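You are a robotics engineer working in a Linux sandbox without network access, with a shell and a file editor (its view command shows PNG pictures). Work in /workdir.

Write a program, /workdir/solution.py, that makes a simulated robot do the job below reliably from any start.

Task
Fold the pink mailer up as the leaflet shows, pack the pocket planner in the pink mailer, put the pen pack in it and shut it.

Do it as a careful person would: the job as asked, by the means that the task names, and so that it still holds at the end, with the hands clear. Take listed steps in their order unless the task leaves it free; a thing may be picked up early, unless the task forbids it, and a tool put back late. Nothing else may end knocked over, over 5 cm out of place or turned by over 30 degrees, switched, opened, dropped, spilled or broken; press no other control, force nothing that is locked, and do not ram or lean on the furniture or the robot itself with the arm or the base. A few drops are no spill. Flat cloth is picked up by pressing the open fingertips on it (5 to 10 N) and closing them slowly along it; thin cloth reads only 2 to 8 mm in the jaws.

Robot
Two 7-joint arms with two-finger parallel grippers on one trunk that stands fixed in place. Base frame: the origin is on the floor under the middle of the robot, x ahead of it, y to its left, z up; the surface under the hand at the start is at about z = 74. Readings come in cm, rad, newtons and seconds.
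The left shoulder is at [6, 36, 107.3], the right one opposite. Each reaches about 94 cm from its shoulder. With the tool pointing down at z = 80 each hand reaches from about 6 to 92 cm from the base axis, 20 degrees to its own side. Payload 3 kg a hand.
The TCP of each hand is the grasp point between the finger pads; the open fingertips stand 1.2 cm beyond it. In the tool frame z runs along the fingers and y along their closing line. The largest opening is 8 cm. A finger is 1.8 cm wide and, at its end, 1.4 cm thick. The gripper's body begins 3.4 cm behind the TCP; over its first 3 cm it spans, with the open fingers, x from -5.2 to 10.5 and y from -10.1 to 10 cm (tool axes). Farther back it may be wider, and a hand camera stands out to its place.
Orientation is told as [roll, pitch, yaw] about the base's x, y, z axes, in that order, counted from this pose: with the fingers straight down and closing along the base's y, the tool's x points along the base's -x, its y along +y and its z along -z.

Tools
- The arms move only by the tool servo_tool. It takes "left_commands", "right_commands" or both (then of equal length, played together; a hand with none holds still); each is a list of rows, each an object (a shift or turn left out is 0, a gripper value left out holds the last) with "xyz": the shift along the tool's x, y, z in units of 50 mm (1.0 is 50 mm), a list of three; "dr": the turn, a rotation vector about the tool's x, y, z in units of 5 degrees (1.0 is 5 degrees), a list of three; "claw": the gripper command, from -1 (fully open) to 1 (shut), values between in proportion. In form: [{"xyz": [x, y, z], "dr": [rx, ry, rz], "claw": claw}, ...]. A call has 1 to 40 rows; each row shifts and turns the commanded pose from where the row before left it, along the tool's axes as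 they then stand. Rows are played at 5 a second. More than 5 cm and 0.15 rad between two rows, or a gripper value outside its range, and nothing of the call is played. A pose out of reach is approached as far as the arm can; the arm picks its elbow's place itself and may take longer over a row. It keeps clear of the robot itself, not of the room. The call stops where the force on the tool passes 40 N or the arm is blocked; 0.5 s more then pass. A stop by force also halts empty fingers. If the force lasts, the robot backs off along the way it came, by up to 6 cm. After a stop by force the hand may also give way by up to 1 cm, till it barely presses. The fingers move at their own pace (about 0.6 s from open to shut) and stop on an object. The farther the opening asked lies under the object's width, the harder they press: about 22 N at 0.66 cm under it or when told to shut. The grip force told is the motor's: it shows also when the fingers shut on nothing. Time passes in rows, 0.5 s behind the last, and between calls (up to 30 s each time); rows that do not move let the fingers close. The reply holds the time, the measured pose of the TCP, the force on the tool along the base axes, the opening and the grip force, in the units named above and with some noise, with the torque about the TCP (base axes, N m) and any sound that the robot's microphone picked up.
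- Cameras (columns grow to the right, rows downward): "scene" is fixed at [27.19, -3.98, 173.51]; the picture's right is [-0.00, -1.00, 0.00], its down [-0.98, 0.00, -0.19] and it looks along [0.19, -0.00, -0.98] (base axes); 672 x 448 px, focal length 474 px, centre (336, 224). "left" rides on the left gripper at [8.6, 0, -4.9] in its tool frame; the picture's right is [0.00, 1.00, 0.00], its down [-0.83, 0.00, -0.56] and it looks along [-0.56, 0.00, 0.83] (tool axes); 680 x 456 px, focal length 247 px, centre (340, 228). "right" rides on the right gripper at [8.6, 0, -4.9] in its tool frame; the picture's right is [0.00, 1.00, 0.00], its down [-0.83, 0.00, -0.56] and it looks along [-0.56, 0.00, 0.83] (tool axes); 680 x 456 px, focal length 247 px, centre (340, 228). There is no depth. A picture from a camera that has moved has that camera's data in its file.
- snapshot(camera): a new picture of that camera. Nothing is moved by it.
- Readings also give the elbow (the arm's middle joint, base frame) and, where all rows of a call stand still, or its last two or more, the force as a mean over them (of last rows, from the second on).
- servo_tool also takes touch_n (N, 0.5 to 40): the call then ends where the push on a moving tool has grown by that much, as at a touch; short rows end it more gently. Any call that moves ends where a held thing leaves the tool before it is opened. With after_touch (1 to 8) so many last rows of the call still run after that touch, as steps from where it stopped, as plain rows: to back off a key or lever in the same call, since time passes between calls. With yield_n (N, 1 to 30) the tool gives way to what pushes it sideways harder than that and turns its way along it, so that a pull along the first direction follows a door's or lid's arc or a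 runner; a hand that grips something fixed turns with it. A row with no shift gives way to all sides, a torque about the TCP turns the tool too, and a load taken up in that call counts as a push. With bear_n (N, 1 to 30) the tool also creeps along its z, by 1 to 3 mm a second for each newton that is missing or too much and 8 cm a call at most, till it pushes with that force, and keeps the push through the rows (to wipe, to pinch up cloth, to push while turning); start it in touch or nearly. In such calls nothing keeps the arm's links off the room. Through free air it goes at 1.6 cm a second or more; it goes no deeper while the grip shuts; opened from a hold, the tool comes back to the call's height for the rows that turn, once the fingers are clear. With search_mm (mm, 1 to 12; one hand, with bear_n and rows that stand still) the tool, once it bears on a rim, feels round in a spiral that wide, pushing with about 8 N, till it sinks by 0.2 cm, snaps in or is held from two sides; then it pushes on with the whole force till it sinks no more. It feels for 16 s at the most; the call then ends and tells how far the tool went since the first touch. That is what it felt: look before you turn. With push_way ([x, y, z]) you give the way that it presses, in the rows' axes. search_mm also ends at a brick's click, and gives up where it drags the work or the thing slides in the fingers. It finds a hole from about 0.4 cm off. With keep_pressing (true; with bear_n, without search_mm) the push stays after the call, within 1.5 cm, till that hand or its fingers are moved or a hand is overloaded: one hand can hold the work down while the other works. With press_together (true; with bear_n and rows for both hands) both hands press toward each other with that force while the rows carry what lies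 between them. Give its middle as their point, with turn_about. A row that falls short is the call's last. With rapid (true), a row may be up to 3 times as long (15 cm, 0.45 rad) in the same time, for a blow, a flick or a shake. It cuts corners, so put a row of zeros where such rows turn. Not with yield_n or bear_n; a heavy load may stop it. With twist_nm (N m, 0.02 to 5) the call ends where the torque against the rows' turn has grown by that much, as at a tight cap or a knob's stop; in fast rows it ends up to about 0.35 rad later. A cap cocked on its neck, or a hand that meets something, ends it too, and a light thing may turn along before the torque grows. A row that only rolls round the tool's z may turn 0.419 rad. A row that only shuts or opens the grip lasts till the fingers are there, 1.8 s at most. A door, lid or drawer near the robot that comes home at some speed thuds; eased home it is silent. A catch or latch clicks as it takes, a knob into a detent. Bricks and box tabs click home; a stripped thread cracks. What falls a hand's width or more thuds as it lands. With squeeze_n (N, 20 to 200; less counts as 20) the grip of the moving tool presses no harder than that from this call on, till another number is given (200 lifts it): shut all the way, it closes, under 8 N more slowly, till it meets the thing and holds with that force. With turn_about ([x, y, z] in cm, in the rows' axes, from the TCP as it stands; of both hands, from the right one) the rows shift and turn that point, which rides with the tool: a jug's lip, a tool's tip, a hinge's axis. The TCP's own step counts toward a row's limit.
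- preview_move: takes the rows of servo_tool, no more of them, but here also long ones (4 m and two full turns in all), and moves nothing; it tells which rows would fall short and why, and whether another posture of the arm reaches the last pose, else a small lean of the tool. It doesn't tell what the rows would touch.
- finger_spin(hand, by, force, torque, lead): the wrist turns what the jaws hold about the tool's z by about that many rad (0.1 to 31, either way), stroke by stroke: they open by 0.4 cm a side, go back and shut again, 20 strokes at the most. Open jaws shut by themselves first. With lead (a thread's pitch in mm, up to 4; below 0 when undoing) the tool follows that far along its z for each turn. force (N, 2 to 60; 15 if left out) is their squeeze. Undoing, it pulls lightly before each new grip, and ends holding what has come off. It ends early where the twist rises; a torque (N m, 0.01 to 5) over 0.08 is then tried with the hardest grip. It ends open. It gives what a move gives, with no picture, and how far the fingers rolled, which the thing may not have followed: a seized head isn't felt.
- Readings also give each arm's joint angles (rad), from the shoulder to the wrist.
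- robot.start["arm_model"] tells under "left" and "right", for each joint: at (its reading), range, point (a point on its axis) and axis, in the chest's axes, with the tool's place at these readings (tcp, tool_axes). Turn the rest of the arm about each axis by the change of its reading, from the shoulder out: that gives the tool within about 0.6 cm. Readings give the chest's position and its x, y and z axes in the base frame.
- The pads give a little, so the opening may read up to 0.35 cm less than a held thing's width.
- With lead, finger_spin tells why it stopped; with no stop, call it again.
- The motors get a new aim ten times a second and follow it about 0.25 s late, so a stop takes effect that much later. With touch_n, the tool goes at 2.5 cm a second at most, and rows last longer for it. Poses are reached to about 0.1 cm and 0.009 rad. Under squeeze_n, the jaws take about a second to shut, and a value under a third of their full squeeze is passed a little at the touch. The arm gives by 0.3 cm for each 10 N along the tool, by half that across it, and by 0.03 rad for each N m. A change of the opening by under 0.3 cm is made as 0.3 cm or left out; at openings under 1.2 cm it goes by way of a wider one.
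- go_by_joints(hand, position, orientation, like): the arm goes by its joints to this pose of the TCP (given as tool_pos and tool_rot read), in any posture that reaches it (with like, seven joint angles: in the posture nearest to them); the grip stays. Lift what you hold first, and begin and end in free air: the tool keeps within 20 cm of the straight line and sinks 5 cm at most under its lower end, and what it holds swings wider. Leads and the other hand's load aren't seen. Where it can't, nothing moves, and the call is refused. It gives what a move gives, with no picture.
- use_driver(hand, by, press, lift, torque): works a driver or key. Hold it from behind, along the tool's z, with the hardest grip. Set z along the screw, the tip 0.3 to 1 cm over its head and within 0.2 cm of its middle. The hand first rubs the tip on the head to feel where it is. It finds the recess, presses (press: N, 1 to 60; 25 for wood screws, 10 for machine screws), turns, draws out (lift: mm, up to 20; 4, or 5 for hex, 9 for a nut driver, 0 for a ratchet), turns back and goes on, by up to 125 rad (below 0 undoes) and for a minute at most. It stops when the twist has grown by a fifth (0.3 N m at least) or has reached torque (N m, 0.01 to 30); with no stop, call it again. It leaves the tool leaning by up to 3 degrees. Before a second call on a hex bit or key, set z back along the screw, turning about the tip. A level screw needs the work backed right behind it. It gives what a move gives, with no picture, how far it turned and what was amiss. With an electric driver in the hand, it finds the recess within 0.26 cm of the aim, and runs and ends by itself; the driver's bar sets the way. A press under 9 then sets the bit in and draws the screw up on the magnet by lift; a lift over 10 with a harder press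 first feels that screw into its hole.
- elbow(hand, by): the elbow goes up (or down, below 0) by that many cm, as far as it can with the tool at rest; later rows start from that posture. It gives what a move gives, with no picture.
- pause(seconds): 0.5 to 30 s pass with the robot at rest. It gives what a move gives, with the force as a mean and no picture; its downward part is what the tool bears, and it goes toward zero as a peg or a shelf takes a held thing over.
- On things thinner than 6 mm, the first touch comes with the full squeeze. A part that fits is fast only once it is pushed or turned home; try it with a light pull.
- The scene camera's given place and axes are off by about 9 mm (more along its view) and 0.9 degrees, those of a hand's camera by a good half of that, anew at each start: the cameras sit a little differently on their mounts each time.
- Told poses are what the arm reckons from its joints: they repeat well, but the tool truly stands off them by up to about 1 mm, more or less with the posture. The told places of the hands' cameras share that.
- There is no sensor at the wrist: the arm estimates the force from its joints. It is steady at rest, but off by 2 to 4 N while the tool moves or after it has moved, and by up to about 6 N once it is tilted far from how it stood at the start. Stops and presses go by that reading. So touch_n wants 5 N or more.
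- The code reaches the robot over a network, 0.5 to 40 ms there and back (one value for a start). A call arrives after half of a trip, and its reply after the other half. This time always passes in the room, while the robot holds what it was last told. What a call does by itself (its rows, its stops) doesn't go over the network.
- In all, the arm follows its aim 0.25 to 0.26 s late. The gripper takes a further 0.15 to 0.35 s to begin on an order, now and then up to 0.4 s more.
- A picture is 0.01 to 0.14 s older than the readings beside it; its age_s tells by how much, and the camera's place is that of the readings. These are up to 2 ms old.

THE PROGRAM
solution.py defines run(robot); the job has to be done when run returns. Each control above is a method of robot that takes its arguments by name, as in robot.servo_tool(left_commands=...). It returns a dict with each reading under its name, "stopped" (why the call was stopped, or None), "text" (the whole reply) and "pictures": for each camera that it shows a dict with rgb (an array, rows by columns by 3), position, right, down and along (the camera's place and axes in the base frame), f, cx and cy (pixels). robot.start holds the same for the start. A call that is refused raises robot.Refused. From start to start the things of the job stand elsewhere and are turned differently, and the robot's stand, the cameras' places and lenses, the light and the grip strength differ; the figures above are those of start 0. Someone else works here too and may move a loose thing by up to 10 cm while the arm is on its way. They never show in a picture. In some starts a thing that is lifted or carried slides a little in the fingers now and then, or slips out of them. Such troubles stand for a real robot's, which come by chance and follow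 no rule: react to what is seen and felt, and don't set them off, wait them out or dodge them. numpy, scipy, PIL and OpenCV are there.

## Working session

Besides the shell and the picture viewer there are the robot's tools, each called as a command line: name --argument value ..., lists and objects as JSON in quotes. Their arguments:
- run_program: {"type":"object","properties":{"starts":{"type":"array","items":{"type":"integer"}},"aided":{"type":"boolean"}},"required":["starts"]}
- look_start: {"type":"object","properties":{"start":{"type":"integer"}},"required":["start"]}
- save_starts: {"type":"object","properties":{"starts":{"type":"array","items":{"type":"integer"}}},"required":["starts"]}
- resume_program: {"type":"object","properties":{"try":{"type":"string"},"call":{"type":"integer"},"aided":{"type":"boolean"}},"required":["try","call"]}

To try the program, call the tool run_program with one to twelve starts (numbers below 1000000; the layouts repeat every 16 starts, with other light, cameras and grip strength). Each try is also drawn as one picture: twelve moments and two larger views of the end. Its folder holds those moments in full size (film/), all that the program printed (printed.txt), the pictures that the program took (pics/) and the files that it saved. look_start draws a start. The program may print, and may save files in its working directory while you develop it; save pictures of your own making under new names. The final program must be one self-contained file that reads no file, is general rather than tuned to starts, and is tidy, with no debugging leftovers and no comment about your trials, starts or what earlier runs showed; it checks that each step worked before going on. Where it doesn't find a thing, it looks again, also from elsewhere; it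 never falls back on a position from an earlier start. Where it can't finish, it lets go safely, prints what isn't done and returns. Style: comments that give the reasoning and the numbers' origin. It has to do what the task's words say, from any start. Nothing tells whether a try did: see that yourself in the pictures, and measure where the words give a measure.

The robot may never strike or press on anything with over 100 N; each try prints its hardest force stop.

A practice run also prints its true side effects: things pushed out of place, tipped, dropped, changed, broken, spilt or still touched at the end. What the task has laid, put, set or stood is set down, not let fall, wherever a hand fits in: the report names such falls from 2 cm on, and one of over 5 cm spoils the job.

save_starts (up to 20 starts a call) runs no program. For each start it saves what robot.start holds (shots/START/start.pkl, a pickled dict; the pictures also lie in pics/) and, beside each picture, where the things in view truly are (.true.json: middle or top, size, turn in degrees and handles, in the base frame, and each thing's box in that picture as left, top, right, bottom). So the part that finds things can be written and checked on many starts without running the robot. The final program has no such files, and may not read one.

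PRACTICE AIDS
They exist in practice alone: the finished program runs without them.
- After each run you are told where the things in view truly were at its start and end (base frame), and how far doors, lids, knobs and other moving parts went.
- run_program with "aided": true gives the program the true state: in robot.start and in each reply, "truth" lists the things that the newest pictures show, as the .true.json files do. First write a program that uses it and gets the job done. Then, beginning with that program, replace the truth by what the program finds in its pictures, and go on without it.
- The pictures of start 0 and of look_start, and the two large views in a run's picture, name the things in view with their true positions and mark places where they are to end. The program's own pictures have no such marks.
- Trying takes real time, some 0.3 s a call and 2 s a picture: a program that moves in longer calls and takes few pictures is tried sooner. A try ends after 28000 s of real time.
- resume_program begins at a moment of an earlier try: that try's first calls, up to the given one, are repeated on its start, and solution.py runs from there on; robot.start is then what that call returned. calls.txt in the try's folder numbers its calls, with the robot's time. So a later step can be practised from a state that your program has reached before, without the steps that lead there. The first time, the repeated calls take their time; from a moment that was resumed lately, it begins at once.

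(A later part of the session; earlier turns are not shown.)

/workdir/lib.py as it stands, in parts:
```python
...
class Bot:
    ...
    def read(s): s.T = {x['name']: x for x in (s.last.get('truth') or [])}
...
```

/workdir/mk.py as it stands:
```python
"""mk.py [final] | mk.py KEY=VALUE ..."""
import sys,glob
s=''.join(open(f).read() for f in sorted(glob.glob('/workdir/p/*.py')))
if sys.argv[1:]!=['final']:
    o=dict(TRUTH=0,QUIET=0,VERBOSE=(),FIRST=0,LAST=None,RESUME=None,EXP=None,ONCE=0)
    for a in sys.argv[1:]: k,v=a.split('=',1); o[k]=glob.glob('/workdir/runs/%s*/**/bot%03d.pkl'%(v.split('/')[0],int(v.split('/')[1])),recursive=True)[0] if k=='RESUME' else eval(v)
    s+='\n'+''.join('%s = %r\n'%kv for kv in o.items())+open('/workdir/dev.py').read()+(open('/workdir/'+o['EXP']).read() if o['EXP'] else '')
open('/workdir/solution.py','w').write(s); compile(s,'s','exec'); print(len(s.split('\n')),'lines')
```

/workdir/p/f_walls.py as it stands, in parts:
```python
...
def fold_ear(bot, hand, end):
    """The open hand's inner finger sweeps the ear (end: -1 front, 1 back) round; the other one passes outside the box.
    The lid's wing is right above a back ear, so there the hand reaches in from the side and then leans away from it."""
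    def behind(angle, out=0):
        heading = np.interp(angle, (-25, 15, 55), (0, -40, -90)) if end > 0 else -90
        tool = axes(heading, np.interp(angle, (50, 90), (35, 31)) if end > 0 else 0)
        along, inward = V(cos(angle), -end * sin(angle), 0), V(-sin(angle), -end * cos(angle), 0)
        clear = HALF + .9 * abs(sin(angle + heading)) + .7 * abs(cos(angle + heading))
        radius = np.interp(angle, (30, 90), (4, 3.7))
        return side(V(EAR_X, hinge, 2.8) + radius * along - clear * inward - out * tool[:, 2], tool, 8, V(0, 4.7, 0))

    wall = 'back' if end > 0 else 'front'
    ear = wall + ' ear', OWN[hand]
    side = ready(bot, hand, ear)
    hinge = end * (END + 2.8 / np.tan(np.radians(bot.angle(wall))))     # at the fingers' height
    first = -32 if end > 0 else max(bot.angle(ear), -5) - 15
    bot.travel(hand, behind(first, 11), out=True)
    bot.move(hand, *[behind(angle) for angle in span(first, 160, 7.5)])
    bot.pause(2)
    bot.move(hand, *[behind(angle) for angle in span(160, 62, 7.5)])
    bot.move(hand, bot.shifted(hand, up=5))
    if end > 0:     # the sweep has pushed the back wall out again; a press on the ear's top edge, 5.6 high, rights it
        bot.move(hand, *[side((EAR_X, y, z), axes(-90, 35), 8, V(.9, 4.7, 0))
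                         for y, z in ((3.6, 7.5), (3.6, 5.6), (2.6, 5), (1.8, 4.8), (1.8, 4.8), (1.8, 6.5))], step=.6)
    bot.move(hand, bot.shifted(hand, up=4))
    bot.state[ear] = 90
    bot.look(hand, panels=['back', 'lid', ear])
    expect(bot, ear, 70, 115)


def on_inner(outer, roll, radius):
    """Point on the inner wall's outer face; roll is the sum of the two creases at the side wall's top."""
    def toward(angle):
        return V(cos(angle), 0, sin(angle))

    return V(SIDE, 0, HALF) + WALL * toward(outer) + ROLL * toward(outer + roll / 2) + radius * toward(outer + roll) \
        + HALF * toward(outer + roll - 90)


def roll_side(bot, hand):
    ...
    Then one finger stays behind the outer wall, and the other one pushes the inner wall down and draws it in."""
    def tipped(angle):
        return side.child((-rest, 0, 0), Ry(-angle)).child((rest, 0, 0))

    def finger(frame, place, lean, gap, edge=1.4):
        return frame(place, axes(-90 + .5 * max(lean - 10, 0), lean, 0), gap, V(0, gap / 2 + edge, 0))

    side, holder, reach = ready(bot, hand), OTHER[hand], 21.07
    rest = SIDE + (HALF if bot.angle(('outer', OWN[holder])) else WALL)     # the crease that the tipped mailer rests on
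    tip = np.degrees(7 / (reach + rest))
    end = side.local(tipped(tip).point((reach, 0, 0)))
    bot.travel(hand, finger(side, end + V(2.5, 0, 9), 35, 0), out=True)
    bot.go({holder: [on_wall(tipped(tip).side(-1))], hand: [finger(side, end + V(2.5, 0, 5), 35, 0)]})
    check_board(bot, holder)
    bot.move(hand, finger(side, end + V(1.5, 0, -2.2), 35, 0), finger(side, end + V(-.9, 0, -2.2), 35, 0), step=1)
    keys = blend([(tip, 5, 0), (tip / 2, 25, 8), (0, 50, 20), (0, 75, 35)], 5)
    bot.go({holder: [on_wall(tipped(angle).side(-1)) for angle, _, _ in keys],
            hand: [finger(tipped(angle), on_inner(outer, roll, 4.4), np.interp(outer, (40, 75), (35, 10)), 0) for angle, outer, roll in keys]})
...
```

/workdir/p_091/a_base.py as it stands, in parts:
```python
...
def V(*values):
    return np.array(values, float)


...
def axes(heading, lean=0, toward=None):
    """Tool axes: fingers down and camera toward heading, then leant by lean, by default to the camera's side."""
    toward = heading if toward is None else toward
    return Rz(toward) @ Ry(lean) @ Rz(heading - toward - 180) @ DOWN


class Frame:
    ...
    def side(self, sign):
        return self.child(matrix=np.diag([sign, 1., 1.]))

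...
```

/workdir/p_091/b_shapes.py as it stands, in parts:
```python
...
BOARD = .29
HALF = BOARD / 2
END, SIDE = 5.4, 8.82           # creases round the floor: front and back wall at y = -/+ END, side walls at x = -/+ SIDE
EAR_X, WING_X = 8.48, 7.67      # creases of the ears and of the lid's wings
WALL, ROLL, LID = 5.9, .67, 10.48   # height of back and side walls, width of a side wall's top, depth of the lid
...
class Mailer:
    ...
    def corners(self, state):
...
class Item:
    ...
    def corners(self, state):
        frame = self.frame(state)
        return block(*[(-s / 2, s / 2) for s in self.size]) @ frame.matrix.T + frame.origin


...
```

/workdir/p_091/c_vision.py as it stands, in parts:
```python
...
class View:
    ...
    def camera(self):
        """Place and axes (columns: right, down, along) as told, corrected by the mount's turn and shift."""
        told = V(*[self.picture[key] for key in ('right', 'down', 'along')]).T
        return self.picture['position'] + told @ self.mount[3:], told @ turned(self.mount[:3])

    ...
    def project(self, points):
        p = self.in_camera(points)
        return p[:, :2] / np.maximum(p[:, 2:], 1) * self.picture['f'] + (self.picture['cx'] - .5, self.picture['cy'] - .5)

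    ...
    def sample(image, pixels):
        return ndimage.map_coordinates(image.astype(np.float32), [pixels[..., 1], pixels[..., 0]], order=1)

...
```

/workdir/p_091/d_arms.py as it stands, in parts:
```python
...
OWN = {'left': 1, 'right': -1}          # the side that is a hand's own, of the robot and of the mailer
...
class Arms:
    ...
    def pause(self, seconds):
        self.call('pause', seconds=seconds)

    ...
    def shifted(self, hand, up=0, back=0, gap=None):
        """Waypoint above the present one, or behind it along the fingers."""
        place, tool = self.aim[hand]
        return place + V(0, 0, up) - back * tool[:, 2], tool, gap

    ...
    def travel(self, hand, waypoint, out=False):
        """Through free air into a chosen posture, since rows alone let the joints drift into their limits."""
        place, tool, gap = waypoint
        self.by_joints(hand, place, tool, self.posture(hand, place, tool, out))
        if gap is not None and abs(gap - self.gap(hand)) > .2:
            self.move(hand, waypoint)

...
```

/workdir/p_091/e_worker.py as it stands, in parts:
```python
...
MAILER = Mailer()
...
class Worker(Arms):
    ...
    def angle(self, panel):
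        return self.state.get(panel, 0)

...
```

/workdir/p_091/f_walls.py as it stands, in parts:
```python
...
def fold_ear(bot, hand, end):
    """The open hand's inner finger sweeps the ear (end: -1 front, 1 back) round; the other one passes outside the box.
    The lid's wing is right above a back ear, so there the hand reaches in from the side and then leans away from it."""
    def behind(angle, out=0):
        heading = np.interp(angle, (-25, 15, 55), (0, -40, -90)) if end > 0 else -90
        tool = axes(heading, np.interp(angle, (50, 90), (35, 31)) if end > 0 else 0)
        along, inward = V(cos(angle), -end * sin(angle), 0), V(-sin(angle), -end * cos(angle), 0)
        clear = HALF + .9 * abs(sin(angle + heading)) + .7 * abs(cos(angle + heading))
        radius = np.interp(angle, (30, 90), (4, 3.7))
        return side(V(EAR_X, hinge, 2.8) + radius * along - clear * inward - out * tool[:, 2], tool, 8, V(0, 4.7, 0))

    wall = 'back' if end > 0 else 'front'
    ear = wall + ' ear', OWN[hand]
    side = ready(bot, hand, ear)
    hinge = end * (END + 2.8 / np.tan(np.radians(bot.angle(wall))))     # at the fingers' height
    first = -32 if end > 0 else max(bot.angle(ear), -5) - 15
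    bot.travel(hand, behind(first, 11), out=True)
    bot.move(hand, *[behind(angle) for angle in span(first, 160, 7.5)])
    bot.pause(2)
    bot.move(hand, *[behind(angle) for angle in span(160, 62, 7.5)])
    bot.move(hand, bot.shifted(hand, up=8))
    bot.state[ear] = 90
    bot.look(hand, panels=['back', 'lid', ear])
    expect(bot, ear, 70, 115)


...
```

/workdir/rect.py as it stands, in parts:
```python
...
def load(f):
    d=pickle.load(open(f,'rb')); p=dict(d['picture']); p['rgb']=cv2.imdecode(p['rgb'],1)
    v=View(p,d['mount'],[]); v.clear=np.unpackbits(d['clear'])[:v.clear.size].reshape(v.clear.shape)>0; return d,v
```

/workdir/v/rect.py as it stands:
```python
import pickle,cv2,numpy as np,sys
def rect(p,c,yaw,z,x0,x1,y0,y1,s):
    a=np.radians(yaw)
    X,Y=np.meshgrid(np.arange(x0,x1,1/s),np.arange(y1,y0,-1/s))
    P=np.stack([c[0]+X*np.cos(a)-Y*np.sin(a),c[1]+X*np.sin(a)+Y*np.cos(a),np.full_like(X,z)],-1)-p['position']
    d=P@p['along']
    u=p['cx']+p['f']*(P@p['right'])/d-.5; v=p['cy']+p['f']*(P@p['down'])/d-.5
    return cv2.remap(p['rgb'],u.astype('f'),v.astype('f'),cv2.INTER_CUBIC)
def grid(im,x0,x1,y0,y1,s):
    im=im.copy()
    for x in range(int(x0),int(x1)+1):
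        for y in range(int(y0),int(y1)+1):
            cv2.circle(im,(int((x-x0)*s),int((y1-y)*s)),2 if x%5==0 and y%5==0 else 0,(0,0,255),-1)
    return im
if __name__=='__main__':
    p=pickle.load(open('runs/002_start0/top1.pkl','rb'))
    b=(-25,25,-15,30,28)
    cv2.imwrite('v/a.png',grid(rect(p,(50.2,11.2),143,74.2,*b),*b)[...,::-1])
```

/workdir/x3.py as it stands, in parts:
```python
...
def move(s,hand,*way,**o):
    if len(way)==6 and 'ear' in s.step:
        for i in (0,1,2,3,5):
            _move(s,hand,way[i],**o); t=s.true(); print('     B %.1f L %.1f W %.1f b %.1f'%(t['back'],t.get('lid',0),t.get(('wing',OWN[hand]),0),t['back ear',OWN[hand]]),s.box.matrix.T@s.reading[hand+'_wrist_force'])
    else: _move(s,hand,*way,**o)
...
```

```bash
cd /workdir; python - <<'E'
s=open('p/f_walls.py').read()
a=s.index("    bot.move(hand, bot.shifted(hand, up=5))\n    if end > 0"); b=s.index("    bot.state[ear] = 90")
s=s[:a]+"    bot.move(hand, bot.shifted(hand, up=8))\n"+s[b:]
s=s.replace('''def on_inner(''','''def right_back_wall(bot, hand, side):
    """Folding the ears has pushed the back wall out, so that their corners stick up where the side wall's top is to lie.
    A finger draws the ear forward and down by its top edge, which is 5.6 high when the wall is upright."""
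    way = [side((EAR_X, y, z), axes(-90, 35), 8, V(.9, 4.7, 0)) for y, z in ((2, 12), (3.6, 7.5), (3.6, 5.6), (2.6, 5), (2.1, 4.9))]
    bot.travel(hand, way[0], out=True)
    bot.move(hand, *way[1:], step=1)
    bot.pause(5)
    bot.move(hand, bot.shifted(hand, up=2), side((21, -2, 13), axes(-90, 20)))


def on_inner(''')
s=s.replace('''    rest = SIDE + (HALF if bot.angle(('outer', OWN[holder])) else WALL)     # the crease that the tipped mailer rests on
''','''    first = not bot.angle(('outer', OWN[holder]))
    if first:
        right_back_wall(bot, hand, side)
    rest = SIDE + (WALL if first else HALF)     # the crease that the tipped mailer rests on
''')
open('p/f_walls.py','w').write(s)
E
python mk.py TRUTH=1 QUIET=1 "VERBOSE=('side wall',)" FIRST=8 LAST=9 ONCE=1 RESUME=093_start13/227
```

```text
1344 lines
```

resume_program --try "093_start13" --call 227 --aided true

```text
start 13: the program ran to its end; ended at 475 s after 32 calls; force stops 2, the hardest at 40 N; side effects: order box front is still touched; picture: runs/095_start13/film.png
truly, at the start (base frame, cm): pink mailer middle [60.6, 17.1, 74.1], turned -110.0 degrees; pocket planner middle [56.0, -29.6, 75.2], turned -71.0 degrees; pink mailer inside top [61.0, 17.0, 74.3], turned -110.0 degrees; pen pack middle [65.3, -26.7, 75.2], turned -76.0 degrees; pink mailer front wall middle [52.8, 19.9, 74.1], turned to 0.0 degrees (shut 90.0, open 0.0); order tray middle [60.6, -28.2, 74.5], turned -73.0 degrees; pink mailer right front ear middle [49.3, 9.6, 74.1], turned to -0.0 degrees (shut 90.0, open 0.0); pink mailer left front ear middle [56.5, 30.1, 74.1], turned to -0.0 degrees (shut 90.0, open 0.0); pink mailer right outer wall middle [56.7, 6.0, 74.1], turned to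 -0.0 degrees (shut 90.0, open 0.0); pink mailer left outer wall middle [64.6, 28.3, 74.1], turned to -0.0 degrees (shut 90.0, open 0.0); pink mailer back wall middle [68.5, 14.3, 74.1], turned to -0.0 degrees (shut 90.0, open 0.0); pink mailer right wall top middle [55.6, 2.9, 74.1], turned to 0.0 degrees (shut 90.0, open 0.0); pink mailer left wall top middle [65.7, 31.3, 74.1], turned to 0.0 degrees (shut 90.0, open 0.0); pink mailer right back ear middle [64.8, 4.1, 74.1], turned to 0.0 degrees (shut 90.0, open 0.0); pink mailer left back ear middle [72.0, 24.6, 74.1], turned to 0.0 degrees (shut 90.0, open 0.0); pink mailer right inner wall middle [54.5, -0.1, 74.1], turned to 0.0 degrees (shut 90.0, open 0.0)
truly, at the end (base frame, cm): pink mailer middle [54.7, 14.9, 74.2], turned 98.0 degrees; pink mailer inside top [54.3, 14.9, 74.3], turned 98.0 degrees; pink mailer left front ear middle [58.9, 6.9, 77.0], turned to 89.2 degrees (shut 90.0, open 0.0); pink mailer front wall middle [60.1, 15.7, 77.1], turned to 90.0 degrees (shut 90.0, open 0.0); pink mailer left back ear middle [52.9, 6.0, 77.0], turned to 87.6 degrees (shut 90.0, open 0.0); pink mailer left outer wall middle [56.4, 3.2, 74.2], turned to 0.7 degrees (shut 90.0, open 0.0); pink mailer back wall middle [49.3, 14.1, 77.1], turned to 88.0 degrees (shut 90.0, open 0.0); pink mailer left lid wing middle [50.3, 4.3, 85.3], turned to -0.4 degrees (shut 90.0, open 0.0); pink mailer lid middle [49.0, 14.1, 85.3], turned to -0.6 degrees (shut 90.0, open 0.0); pink mailer right front ear middle [56.5, 23.8, 77.0], turned to 89.5 degrees (shut 90.0, open 0.0); pink mailer left inner wall middle [57.3, -3.2, 74.4], turned to 1.3 degrees (shut 90.0, open 0.0); pink mailer right inner wall middle [53.6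, 23.0, 77.1], turned to 86.4 degrees (shut 90.0, open 0.0); pink mailer right wall top middle [53.5, 23.4, 80.0], turned to 92.9 degrees (shut 90.0, open 0.0); pink mailer right outer wall middle [53.5, 23.7, 77.1], turned to 89.5 degrees (shut 90.0, open 0.0); pink mailer right back ear middle [50.5, 22.9, 77.0], turned to 89.5 degrees (shut 90.0, open 0.0); pink mailer right lid wing middle [47.6, 23.9, 85.3], turned to 0.2 degrees (shut 90.0, open 0.0)
truly, parts that move: pink mailer front wall turns from 90 (shut) to 0 (open) degrees: 0 at the start, 0 to 90.1 on the way, 90 at the end; pink mailer right front ear turns from 90 (shut) to 0 (open) degrees: -0 at the start, -1.3 to 159.5 on the way, 89.5 at the end; pink mailer left front ear turns from 90 (shut) to 0 (open) degrees: -0 at the start, -1.3 to 159.3 on the way, 89.2 at the end; pink mailer right outer wall turns from 90 (shut) to 0 (open) degrees: -0 at the start, -0 to 90.4 on the way, 89.5 at the end; pink mailer left outer wall turns from 90 (shut) to 0 (open) degrees: -0 at the start, -0 to 6.1 on the way, 0.7 at the end; pink mailer back wall turns from 90 (shut) to 0 (open) degrees: -0 at the start, -0 to 92.6 on the way, 88 at the end; pink mailer right wall top turns from 90 (shut) to 0 (open) degrees: 0 at the start, 0 to 93.3 on the way, 92.9 at the end; pink mailer left wall top turns from 90 (shut) to 0 (open) degrees: 0 at the start, -0.3 to 2.7 on the way, 1.3 at the end
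.9 -5.4 3.4] F[-3 -1 -0] g2.52 M[0.0 0.0 0.2] -0 t0 
   #233 L[5.0 -5.4 3.4] F[3 0 0] g0.27 R[-5.0 -5.4 3.4] F[-2 -1 -0] g0.27 M[0.0 0.0 0.2] -0 t0 
   #234 L[5.0 -5.4 3.4] F[2 -1 1] g2.48 R[-5.0 -5.4 3.4] F[-2 0 0] g0.27 M[0.0 0.1 0.2] -0 t0 
   #235 L[18.4 -6.0 14.8] F[-1 -1 2] g2.48 R[-5.0 -5.4 3.4] F[-1 1 -1] g0.27 M[0.0 0.1 0.2] -0 t0 
   #236 L[18.5 -6.0 14.9] F[-1 0 2] g2.48 R[-5.0 -5.4 3.4] F[-2 0 -1] g0.27 M[0.0 0.1 0.2] -0 t0 
   #238 L[18.1 -4.7 27.5] F[-0 -1 3] g7.99 R[-5.0 -5.4 3.4] F[-1 1 0] g0.27 M[0.0 0.1 0.2] -0 t0 
   #241 L[13.1 2.9 5.7] F[-1 -0 8] g7.96 R[-5.0 -5.5 3.4] F[-1 2 -0] g0.27 M[0.0 0.0 0.2] -0 t0 B=93
   #243 L[21.0 -1.9 13.0] F[-1 0 0] g7.99 R[-5.0 -5.5 3.4] F[-2 2 -0] g0.27 M[-0.0 -0.1 0.2] -0 t0 B=85
   #245 L[24.0 0.3 15.2] F[-1 -0 2] g0.00 R[-5.0 -5.5 3.4] F[-1 2 -1] g0.27 M[0.0 0.0 0.2] -0 t0 
   #246 L[24.0 0.4 11.1] F[0 -1 2] g0.00 R[-5.8 -5.4 5.3] F[-2 -1 -1] g0.27 M[-0.2 0.0 2.7] -0 t12 F=86 O-=6 T-=3
   #247 L[20.7 0.3 4.0] F[2 -1 1] g0.00 R[-5.9 -5.4 5.2] F[-3 -2 -1] g0.27 M[-0.3 0.0 2.7] -0 t12 
   #248 L[10.4 -0.1 10.4] F[0 -1 -1] g0.00 R[-4.9 -5.4 3.4] F[-2 1 2] g0.27 M[0.0 0.0 0.2] -0 t0 F=90 O+=85 b+=88 T+=6 I+=5 O-=1
   #249 L[8.8 -0.1 6.7] F[-0 -2 4] g6.97 R[-5.0 -5.4 3.4] F[-1 1 1] g0.27 M[0.0 0.1 0.2] -0 t0 O+=89 T+=76 I+=10
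   #250 L[7.6 -0.0 4.4] F[-1 -2 2] g6.22 R[-5.0 -5.4 3.4] F[-1 1 1] g0.27 M[0.0 0.1 0.2] -0 t0 T+=89 I+=26
   #251 L[7.9 -0.1 3.1] F[-0 -1 5] g3.57 R[-4.9 -5.4 3.4] F[1 1 2] g0.27 M[0.1 -0.0 0.1] -0 t0 I+=55
   #252 L[7.8 -0.1 2.7] F[-0 -2 5] g2.35 R[-5.0 -5.4 3.4] F[-1 0 2] g0.27 M[0.0 0.0 0.1] -0 t0 T+=93 I+=65
   #253 L[8.2 -0.1 2.6] F[-4 0 12] g1.70 R[-5.0 -5.4 3.4] F[-1 0 2] g0.27 M[0.0 0.0 0.1] -0 t0 T+=82 I+=85
  NOTE 254 STOP stopped in row 6 (left hand): the force on the tool passed its limit at 40 N (the readings
   #254 L[8.4 -0.2 1.8] F[2 -1 2] g0.92 R[-5.1 -5.5 3.4] F[-4 0 2] g0.27 M[-0.1 -0.1 0.2] -0 t0 T+=69 I+=111
  NOTE 255 heard: click, click STOP stopped in row 3 (left hand): the force on the tool passed its limit at 40 N (the readings
   #255 L[8.4 -0.2 1.5] F[2 -2 2] g1.60 R[-5.1 -5.4 3.4] F[-2 0 1] g0.27 M[-0.1 0.0 0.2] -0 t0 T+=93 I+=86
   #256 L[8.3 -0.3 1.5] F[-1 -2 24] g1.60 R[-5.1 -5.4 3.4] F[-1 -0 0] g0.27 M[-0.1 0.0 0.2] -0 t0 B=88
   #257 L[8.4 0.0 2.2] F[1 -1 0] g2.31 R[-5.1 -5.5 3.4] F[-2 1 1] g0.27 M[-0.1 -0.1 0.2] -0 t0 
   #258 L[8.4 0.0 9.0] F[1 -2 2] g2.31 R[-5.1 -5.4 3.4] F[-2 1 1] g0.27 M[-0.1 0.0 0.2] -0 t0 
folding the left side wall #228-259
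```

```bash
cd /workdir; cat rect.py; ls runs/091_start13/*.pkl | xargs -n1 basename | tr '\n' ' '; cat > ov.py <<'E'
"""ov.py RUN n n n ... : views with the true outline"""
import sys
exec(open('rect.py').read().split("if __name__")[0])
d=glob.glob('runs/%s*'%sys.argv[1])[0]; ims=[]
for n in sys.argv[2:]:
    D,v=load(d+'/view%03d.pkl'%int(n)); C=MAILER.corners(D['truth']); P=v.project(C); im=v.picture['rgb'].copy()
    c=(P.min(0)+P.max(0))/2; x0=int(np.clip(c[0]-200,0,280)); y0=int(np.clip(c[1]-130,0,196))
    im=cv2.resize(im[y0:y0+260,x0:x0+400],None,fx=1.6,fy=1.6,interpolation=cv2.INTER_CUBIC); cv2.putText(im,n+D['hand'],(5,20),0,.7,(255,255,0),2); ims.append(im)
while len(ims)%2: ims.append(0*ims[0])
cv2.imwrite('v/a.png',np.vstack([np.hstack(ims[i:i+2]) for i in range(0,len(ims),2)])[...,::-1])
E
python ov.py 091 177 206 257 298 342 349
```

```text
import pickle,glob,sys
exec(''.join(open(f).read() for f in sorted(glob.glob('/workdir/p/*.py'))))
def load(f):
    d=pickle.load(open(f,'rb')); p=dict(d['picture']); p['rgb']=cv2.imdecode(p['rgb'],1)
    v=View(p,d['mount'],[]); v.clear=np.unpackbits(d['clear'])[:v.clear.size].reshape(v.clear.shape)>0; return d,v
bot177.pkl bot186.pkl bot206.pkl bot215.pkl bot253.pkl bot290.pkl bot296.pkl bot318.pkl bot342.pkl bot369.pkl bot383.pkl bot402.pkl bot426.pkl bot446.pkl look162.pkl look169.pkl look177.pkl look179.pkl look186.pkl look188.pkl look198.pkl look206.pkl look208.pkl look215.pkl look217.pkl look227.pkl look257.pkl look267.pkl look301.pkl look307.pkl look324.pkl look330.pkl look342.pkl look346.pkl look349.pkl look369.pkl look371.pkl look385.pkl look407.pkl look410.pkl look426.pkl look446.pkl view161.pkl view162.pkl view169.pkl view177.pkl view179.pkl view186.pkl view188.pkl view198.pkl view206.pkl view208.pkl view215.pkl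 view217.pkl view227.pkl view257.pkl view267.pkl view300.pkl view301.pkl view306.pkl view307.pkl view323.pkl view324.pkl view329.pkl view330.pkl view341.pkl view342.pkl view345.pkl view346.pkl view349.pkl view368.pkl view369.pkl view371.pkl view373.pkl view385.pkl view389.pkl view391.pkl view406.pkl view407.pkl view410.pkl view425.pkl view426.pkl view445.pkl view446.pkl Traceback (most recent call last):
  File "/workdir/ov.py", line 6, in <module>
    D,v=load(d+'/view%03d.pkl'%int(n)); C=MAILER.corners(D['truth']); P=v.project(C); im=v.picture['rgb'].copy()
        ~~~~^^^^^^^^^^^^^^^^^^^^^^^^^^
  File "<string>", line 4, in load
FileNotFoundError: [Errno 2] No such file or directory: 'runs/091_start13/view298.pkl'
```

View /workdir/v/a.png

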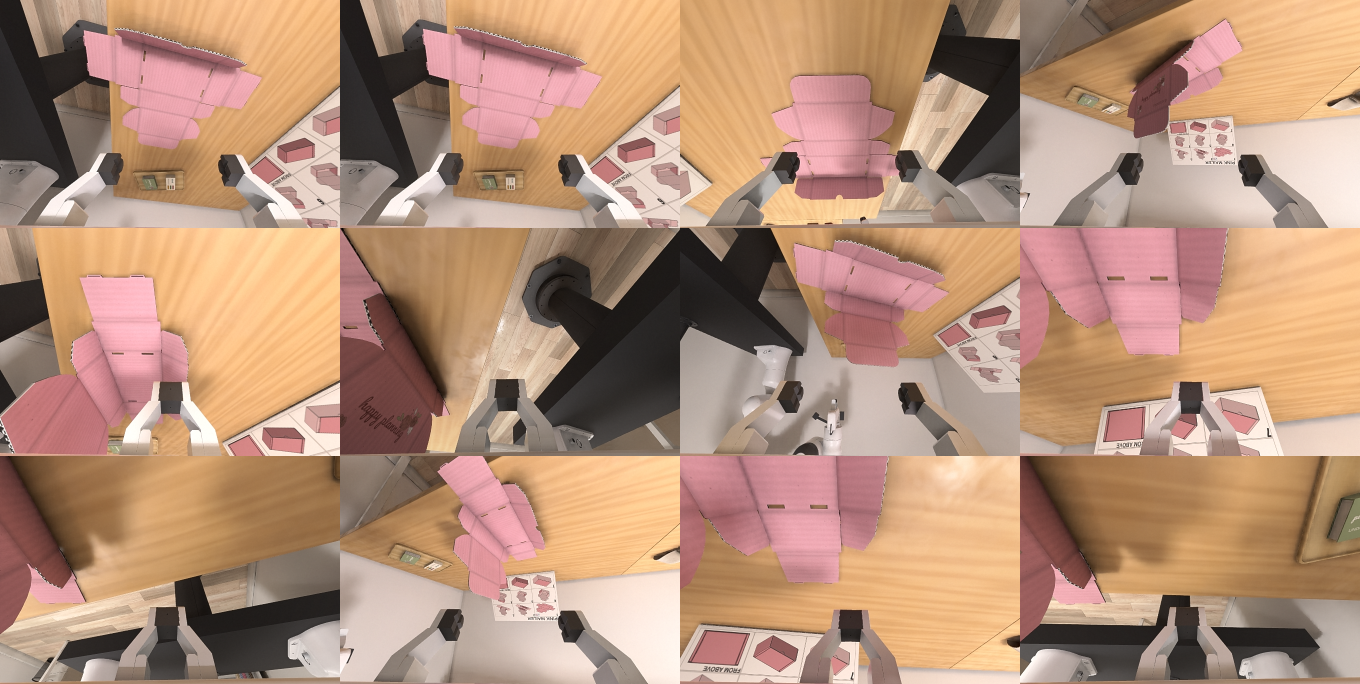

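```bash
cd /workdir; python ov.py 091 177 206 257 330 342 446
```

```text
(no output)
```

View /workdir/v/a.png

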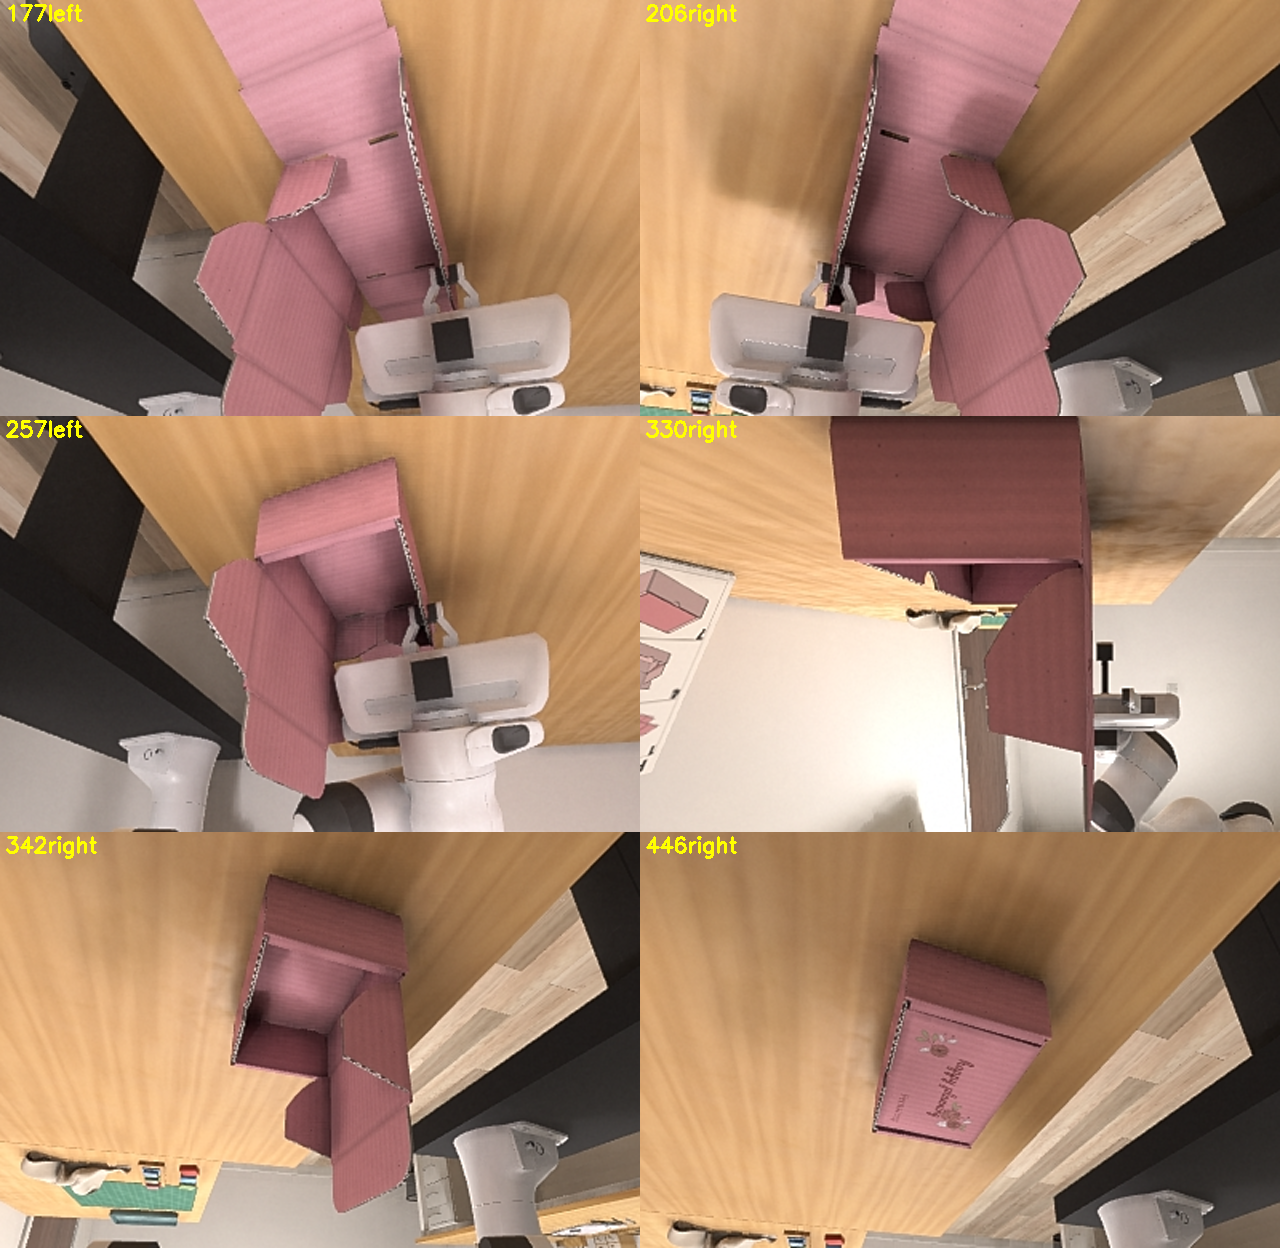

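```bash
cd /workdir; cat > s1.py <<'E'
exec(open('rect.py').read())
np.set_printoptions(precision=2,suppress=True,linewidth=200)
def redness(v):
    logs=np.log(cv2.GaussianBlur(v.picture['rgb'].astype(np.float32),(0,0),.7)+6); return logs[...,0]-logs[...,1]
names=list(MAILER.panels)
def stripe(v,u,state,panel):
    C=MAILER.corners(state); i=names.index(panel); a,b=MAILER.faces[2*i],MAILER.faces[2*i+1][::-1]
    P=(C[a]+C[b])/2; up=(C[a[0]]-C[b[0]])/BOARD; cam=v.camera()[0]; tot=0; n=0
    flat=MAILER.flat[panel][:len(a)]; _,pt,ax,_=MAILER.panels[panel]
    off=np.abs(np.cross(V(*ax,0),flat-V(*pt,HALF))[:,2])
    for j in range(len(P)):
        k=(j+1)%len(P)
        if off[j]+off[k]<.1 or panel=='front' and min(off[j],off[k])<.1: continue
        L=np.linalg.norm(P[k]-P[j]); out=np.cross(P[k]-P[j],up)/L; ray=cam-P[j]
        if out@ray/np.linalg.norm(ray)<.3 or L<.5: continue
        px=v.project(P[j]+np.arange(.15,L,.25)[:,None]*(P[k]-P[j])/L); d=px[-1]-px[0]; nr=V(-d[1],d[0])/max(np.hypot(*d),1e-3)
        s=v.sample(u,px[:,None]+nr*V(-3,0,3)[:,None]); ok=v.sample(v.clear,px)>.5
        tot+=(np.clip(np.minimum(s[:,0],s[:,2])-s[:,1]-.02,0,.12)*ok).sum()/.12*.25; n+=ok.sum()*.25
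    return tot,n
for f in sorted(sum((glob.glob('runs/%s*/view*.pkl'%r) for r in sys.argv[1:]),[])):
    d,v=load(f); t=d['prior']|d['truth']
    if t.get('back',0)<45: continue
    u=redness(v); s=OWN[d['hand']]; out=[]
    for p in (['front',('front ear',s),('back ear',s)] if t.get(('outer',s),0)<45 else ['front',('wing',s),('wing',-s),'tuck']):
        A=np.arange(-30,131,2.); S=np.array([stripe(v,u,t|{p:a},p) for a in A]); b=S[:,0].argmax(); o=S[np.abs(A-A[b])>12,0].max()
        out.append('%s %.0f/%.0f %.1f(%.1f) of %.0f'%(p if isinstance(p,str) else p[0]+'+-'[p[1]!=s],A[b],t.get(p,0),S[b,0],o,S[b,1]))
    print(f[5:8],d['n'],d['hand'][0],' | '.join(out))
E
time python s1.py 091
```

```text
091 161 r front 82/83 4.3(0.0) of 16 | front ear+ -2/-1 5.4(0.5) of 8 | back ear+ -14/-10 0.6(0.2) of 8
091 162 l front 86/83 11.4(0.0) of 16 | front ear+ 0/-1 6.5(0.9) of 8 | back ear+ -14/-10 1.7(0.1) of 8
091 169 l front 92/90 7.9(0.0) of 8 | front ear+ 2/-1 4.9(0.8) of 8 | back ear+ -14/-10 1.5(0.1) of 5
091 177 l front 92/90 8.3(0.0) of 9 | front ear+ 2/-1 4.2(0.9) of 8 | back ear+ 90/86 3.4(0.4) of 8
091 179 l front 92/90 7.9(0.0) of 8 | front ear+ 2/-1 5.0(0.7) of 8 | back ear+ 88/86 4.1(0.5) of 8
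091 186 l front 92/90 8.3(0.1) of 9 | front ear+ 98/90 2.5(0.7) of 5 | back ear+ 88/86 4.6(0.5) of 8
091 188 l front 92/90 8.2(0.2) of 8 | front ear+ 98/90 2.5(0.7) of 5 | back ear+ 88/86 4.7(0.6) of 8
091 198 r front 90/90 7.9(0.2) of 8 | front ear+ -4/-1 6.3(0.8) of 8 | back ear+ -10/-10 1.0(0.4) of 8
091 206 r front 90/90 8.2(0.1) of 9 | front ear+ -2/-1 5.8(0.7) of 8 | back ear+ 94/88 6.2(0.7) of 8
091 208 r front 90/90 7.7(0.1) of 8 | front ear+ -4/-1 5.6(0.6) of 8 | back ear+ 94/88 5.7(0.9) of 8
091 215 r front 90/90 7.6(0.2) of 8 | front ear+ 96/90 3.0(0.9) of 5 | back ear+ 94/88 6.1(0.8) of 8
091 217 r front 90/90 7.8(0.2) of 8 | front ear+ 96/90 3.0(1.0) of 5 | back ear+ 94/88 5.8(0.6) of 8
091 227 l front 92/90 8.1(0.1) of 8 | front ear+ 98/90 2.4(0.7) of 5 | back ear+ 88/86 5.0(0.5) of 8
091 257 l front 92/90 7.7(0.0) of 8 | wing+ -2/0 0.5(0.0) of 9 | wing- 92/0 0.0(0.0) of 5 | tuck 50/0 0.2(0.0) of 16
091 267 r front 90/90 7.5(0.2) of 8 | front ear+ 96/89 2.9(0.9) of 5 | back ear+ 94/88 4.3(1.0) of 5
091 300 l front 92/90 14.5(0.0) of 16 | wing+ -2/0 0.9(0.0) of 9 | wing- 106/0 0.0(0.0) of 9 | tuck 54/0 0.5(0.4) of 16
091 301 r front 92/90 11.5(0.1) of 16 | wing+ 0/0 0.1(0.0) of 9 | wing- -30/0 0.0(0.0) of 0 | tuck 54/0 0.3(0.1) of 16
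091 306 l front 90/90 3.2(0.1) of 9 | wing+ -2/0 0.2(0.1) of 12 | wing- -30/0 0.0(0.0) of 0 | tuck -30/0 0.0(0.0) of 0
091 307 r front 88/90 3.2(0.2) of 16 | wing+ 0/0 0.6(0.1) of 12 | wing- -30/0 0.0(0.0) of 0 | tuck 108/0 0.9(0.5) of 5
091 323 l front 92/90 13.6(0.0) of 16 | wing+ 58/60 7.7(0.1) of 9 | wing- 130/60 0.4(0.0) of 12 | tuck 52/0 0.8(0.0) of 16
091 324 r front 92/90 13.8(0.0) of 16 | wing+ 60/60 8.1(0.1) of 9 | wing- -30/60 0.0(0.0) of 0 | tuck 52/0 0.5(0.1) of 16
091 329 l front 90/90 0.6(0.4) of 2 | wing+ -28/60 0.1(0.0) of 5 | wing- -30/60 0.0(0.0) of 0 | tuck -2/0 0.6(0.0) of 5
091 330 r front 126/90 1.0(0.7) of 16 | wing+ -16/60 0.1(0.0) of 4 | wing- -30/60 0.0(0.0) of 0 | tuck -16/0 0.2(0.2) of 5
091 341 l front 92/90 14.0(0.0) of 16 | wing+ 88/88 4.1(0.5) of 9 | wing- -30/88 0.0(0.0) of 0 | tuck 128/0 1.7(0.4) of 5
091 342 r front 90/90 10.7(0.2) of 16 | wing+ 90/88 5.9(0.5) of 9 | wing- 78/88 0.0(0.0) of 5 | tuck 128/0 2.1(0.3) of 5
091 345 l front 92/90 14.4(0.0) of 16 | wing+ 88/88 4.4(0.6) of 9 | wing- -30/88 0.0(0.0) of 0 | tuck 128/0 1.8(0.5) of 5
091 346 r front 92/90 10.4(0.1) of 16 | wing+ 90/88 6.1(0.5) of 9 | wing- 72/88 0.0(0.0) of 5 | tuck 128/0 2.0(0.4) of 5
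091 349 l front 92/90 1.0(0.3) of 2 | wing+ -30/88 0.0(0.0) of 5 | wing- -30/88 0.0(0.0) of 0 | tuck -4/0 0.0(0.0) of 2
091 368 l front 92/90 14.9(0.0) of 16 | wing+ 88/87 5.3(0.0) of 9 | wing- 82/88 0.1(0.0) of 7 | tuck 104/66 0.6(0.3) of 17
091 369 r front 90/90 12.5(0.1) of 16 | wing+ 88/88 3.6(0.5) of 9 | wing- 82/87 0.0(0.0) of 7 | tuck 62/66 0.3(0.3) of 16
091 371 l front 92/90 14.5(0.0) of 16 | wing+ 88/87 5.2(0.0) of 9 | wing- 82/88 0.1(0.0) of 7 | tuck 106/66 1.0(0.2) of 17
091 373 r front 94/90 2.1(0.1) of 5 | wing+ 86/88 2.9(1.3) of 9 | wing- -30/87 0.0(0.0) of 0 | tuck 120/66 1.1(0.0) of 6
091 385 l front 92/90 14.9(0.2) of 16 | wing+ 88/87 5.5(0.0) of 9 | wing- 82/88 0.1(0.0) of 7 | tuck 106/66 0.9(0.2) of 17
091 389 r front 94/90 2.1(0.2) of 4 | wing+ 86/88 3.0(1.4) of 9 | wing- -30/87 0.0(0.0) of 0 | tuck 120/66 1.2(0.0) of 6
091 391 r front 90/90 2.3(0.0) of 6 | wing+ 90/88 3.2(0.6) of 6 | wing- 72/87 0.0(0.0) of 5 | tuck 64/66 10.8(1.5) of 16
091 406 l front 92/90 14.9(0.2) of 16 | wing+ 88/87 4.9(0.0) of 9 | wing- 82/88 0.0(0.0) of 7 | tuck 106/66 0.8(0.3) of 17
091 407 r front 90/90 13.0(0.1) of 16 | wing+ 90/88 4.1(0.5) of 9 | wing- 82/87 0.0(0.0) of 7 | tuck 106/66 0.4(0.3) of 17
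091 410 l front 90/90 1.1(0.4) of 2 | wing+ 86/87 0.2(0.1) of 4 | wing- -30/88 0.0(0.0) of 0 | tuck 16/66 0.1(0.0) of 4
091 425 l front 92/90 13.9(0.1) of 16 | wing+ 86/87 2.9(0.7) of 5 | wing- 116/88 0.2(0.1) of 9 | tuck 66/66 3.5(0.9) of 6
091 426 r front 92/90 11.5(0.1) of 16 | wing+ 94/88 3.3(0.8) of 5 | wing- 130/87 0.1(0.0) of 9 | tuck 66/66 2.9(1.2) of 6
091 445 l front 92/89 12.1(0.5) of 16 | wing+ -30/89 0.0(0.0) of 13 | wing- -30/89 0.0(0.0) of 0 | tuck 94/89 1.0(0.6) of 4
091 446 r front 90/89 9.1(0.4) of 16 | wing+ -30/89 0.0(0.0) of 13 | wing- -30/89 0.0(0.0) of 0 | tuck 72/89 0.5(0.3) of 4
real	0m18.137s
user	0m18.060s
sys	0m0.132s
```

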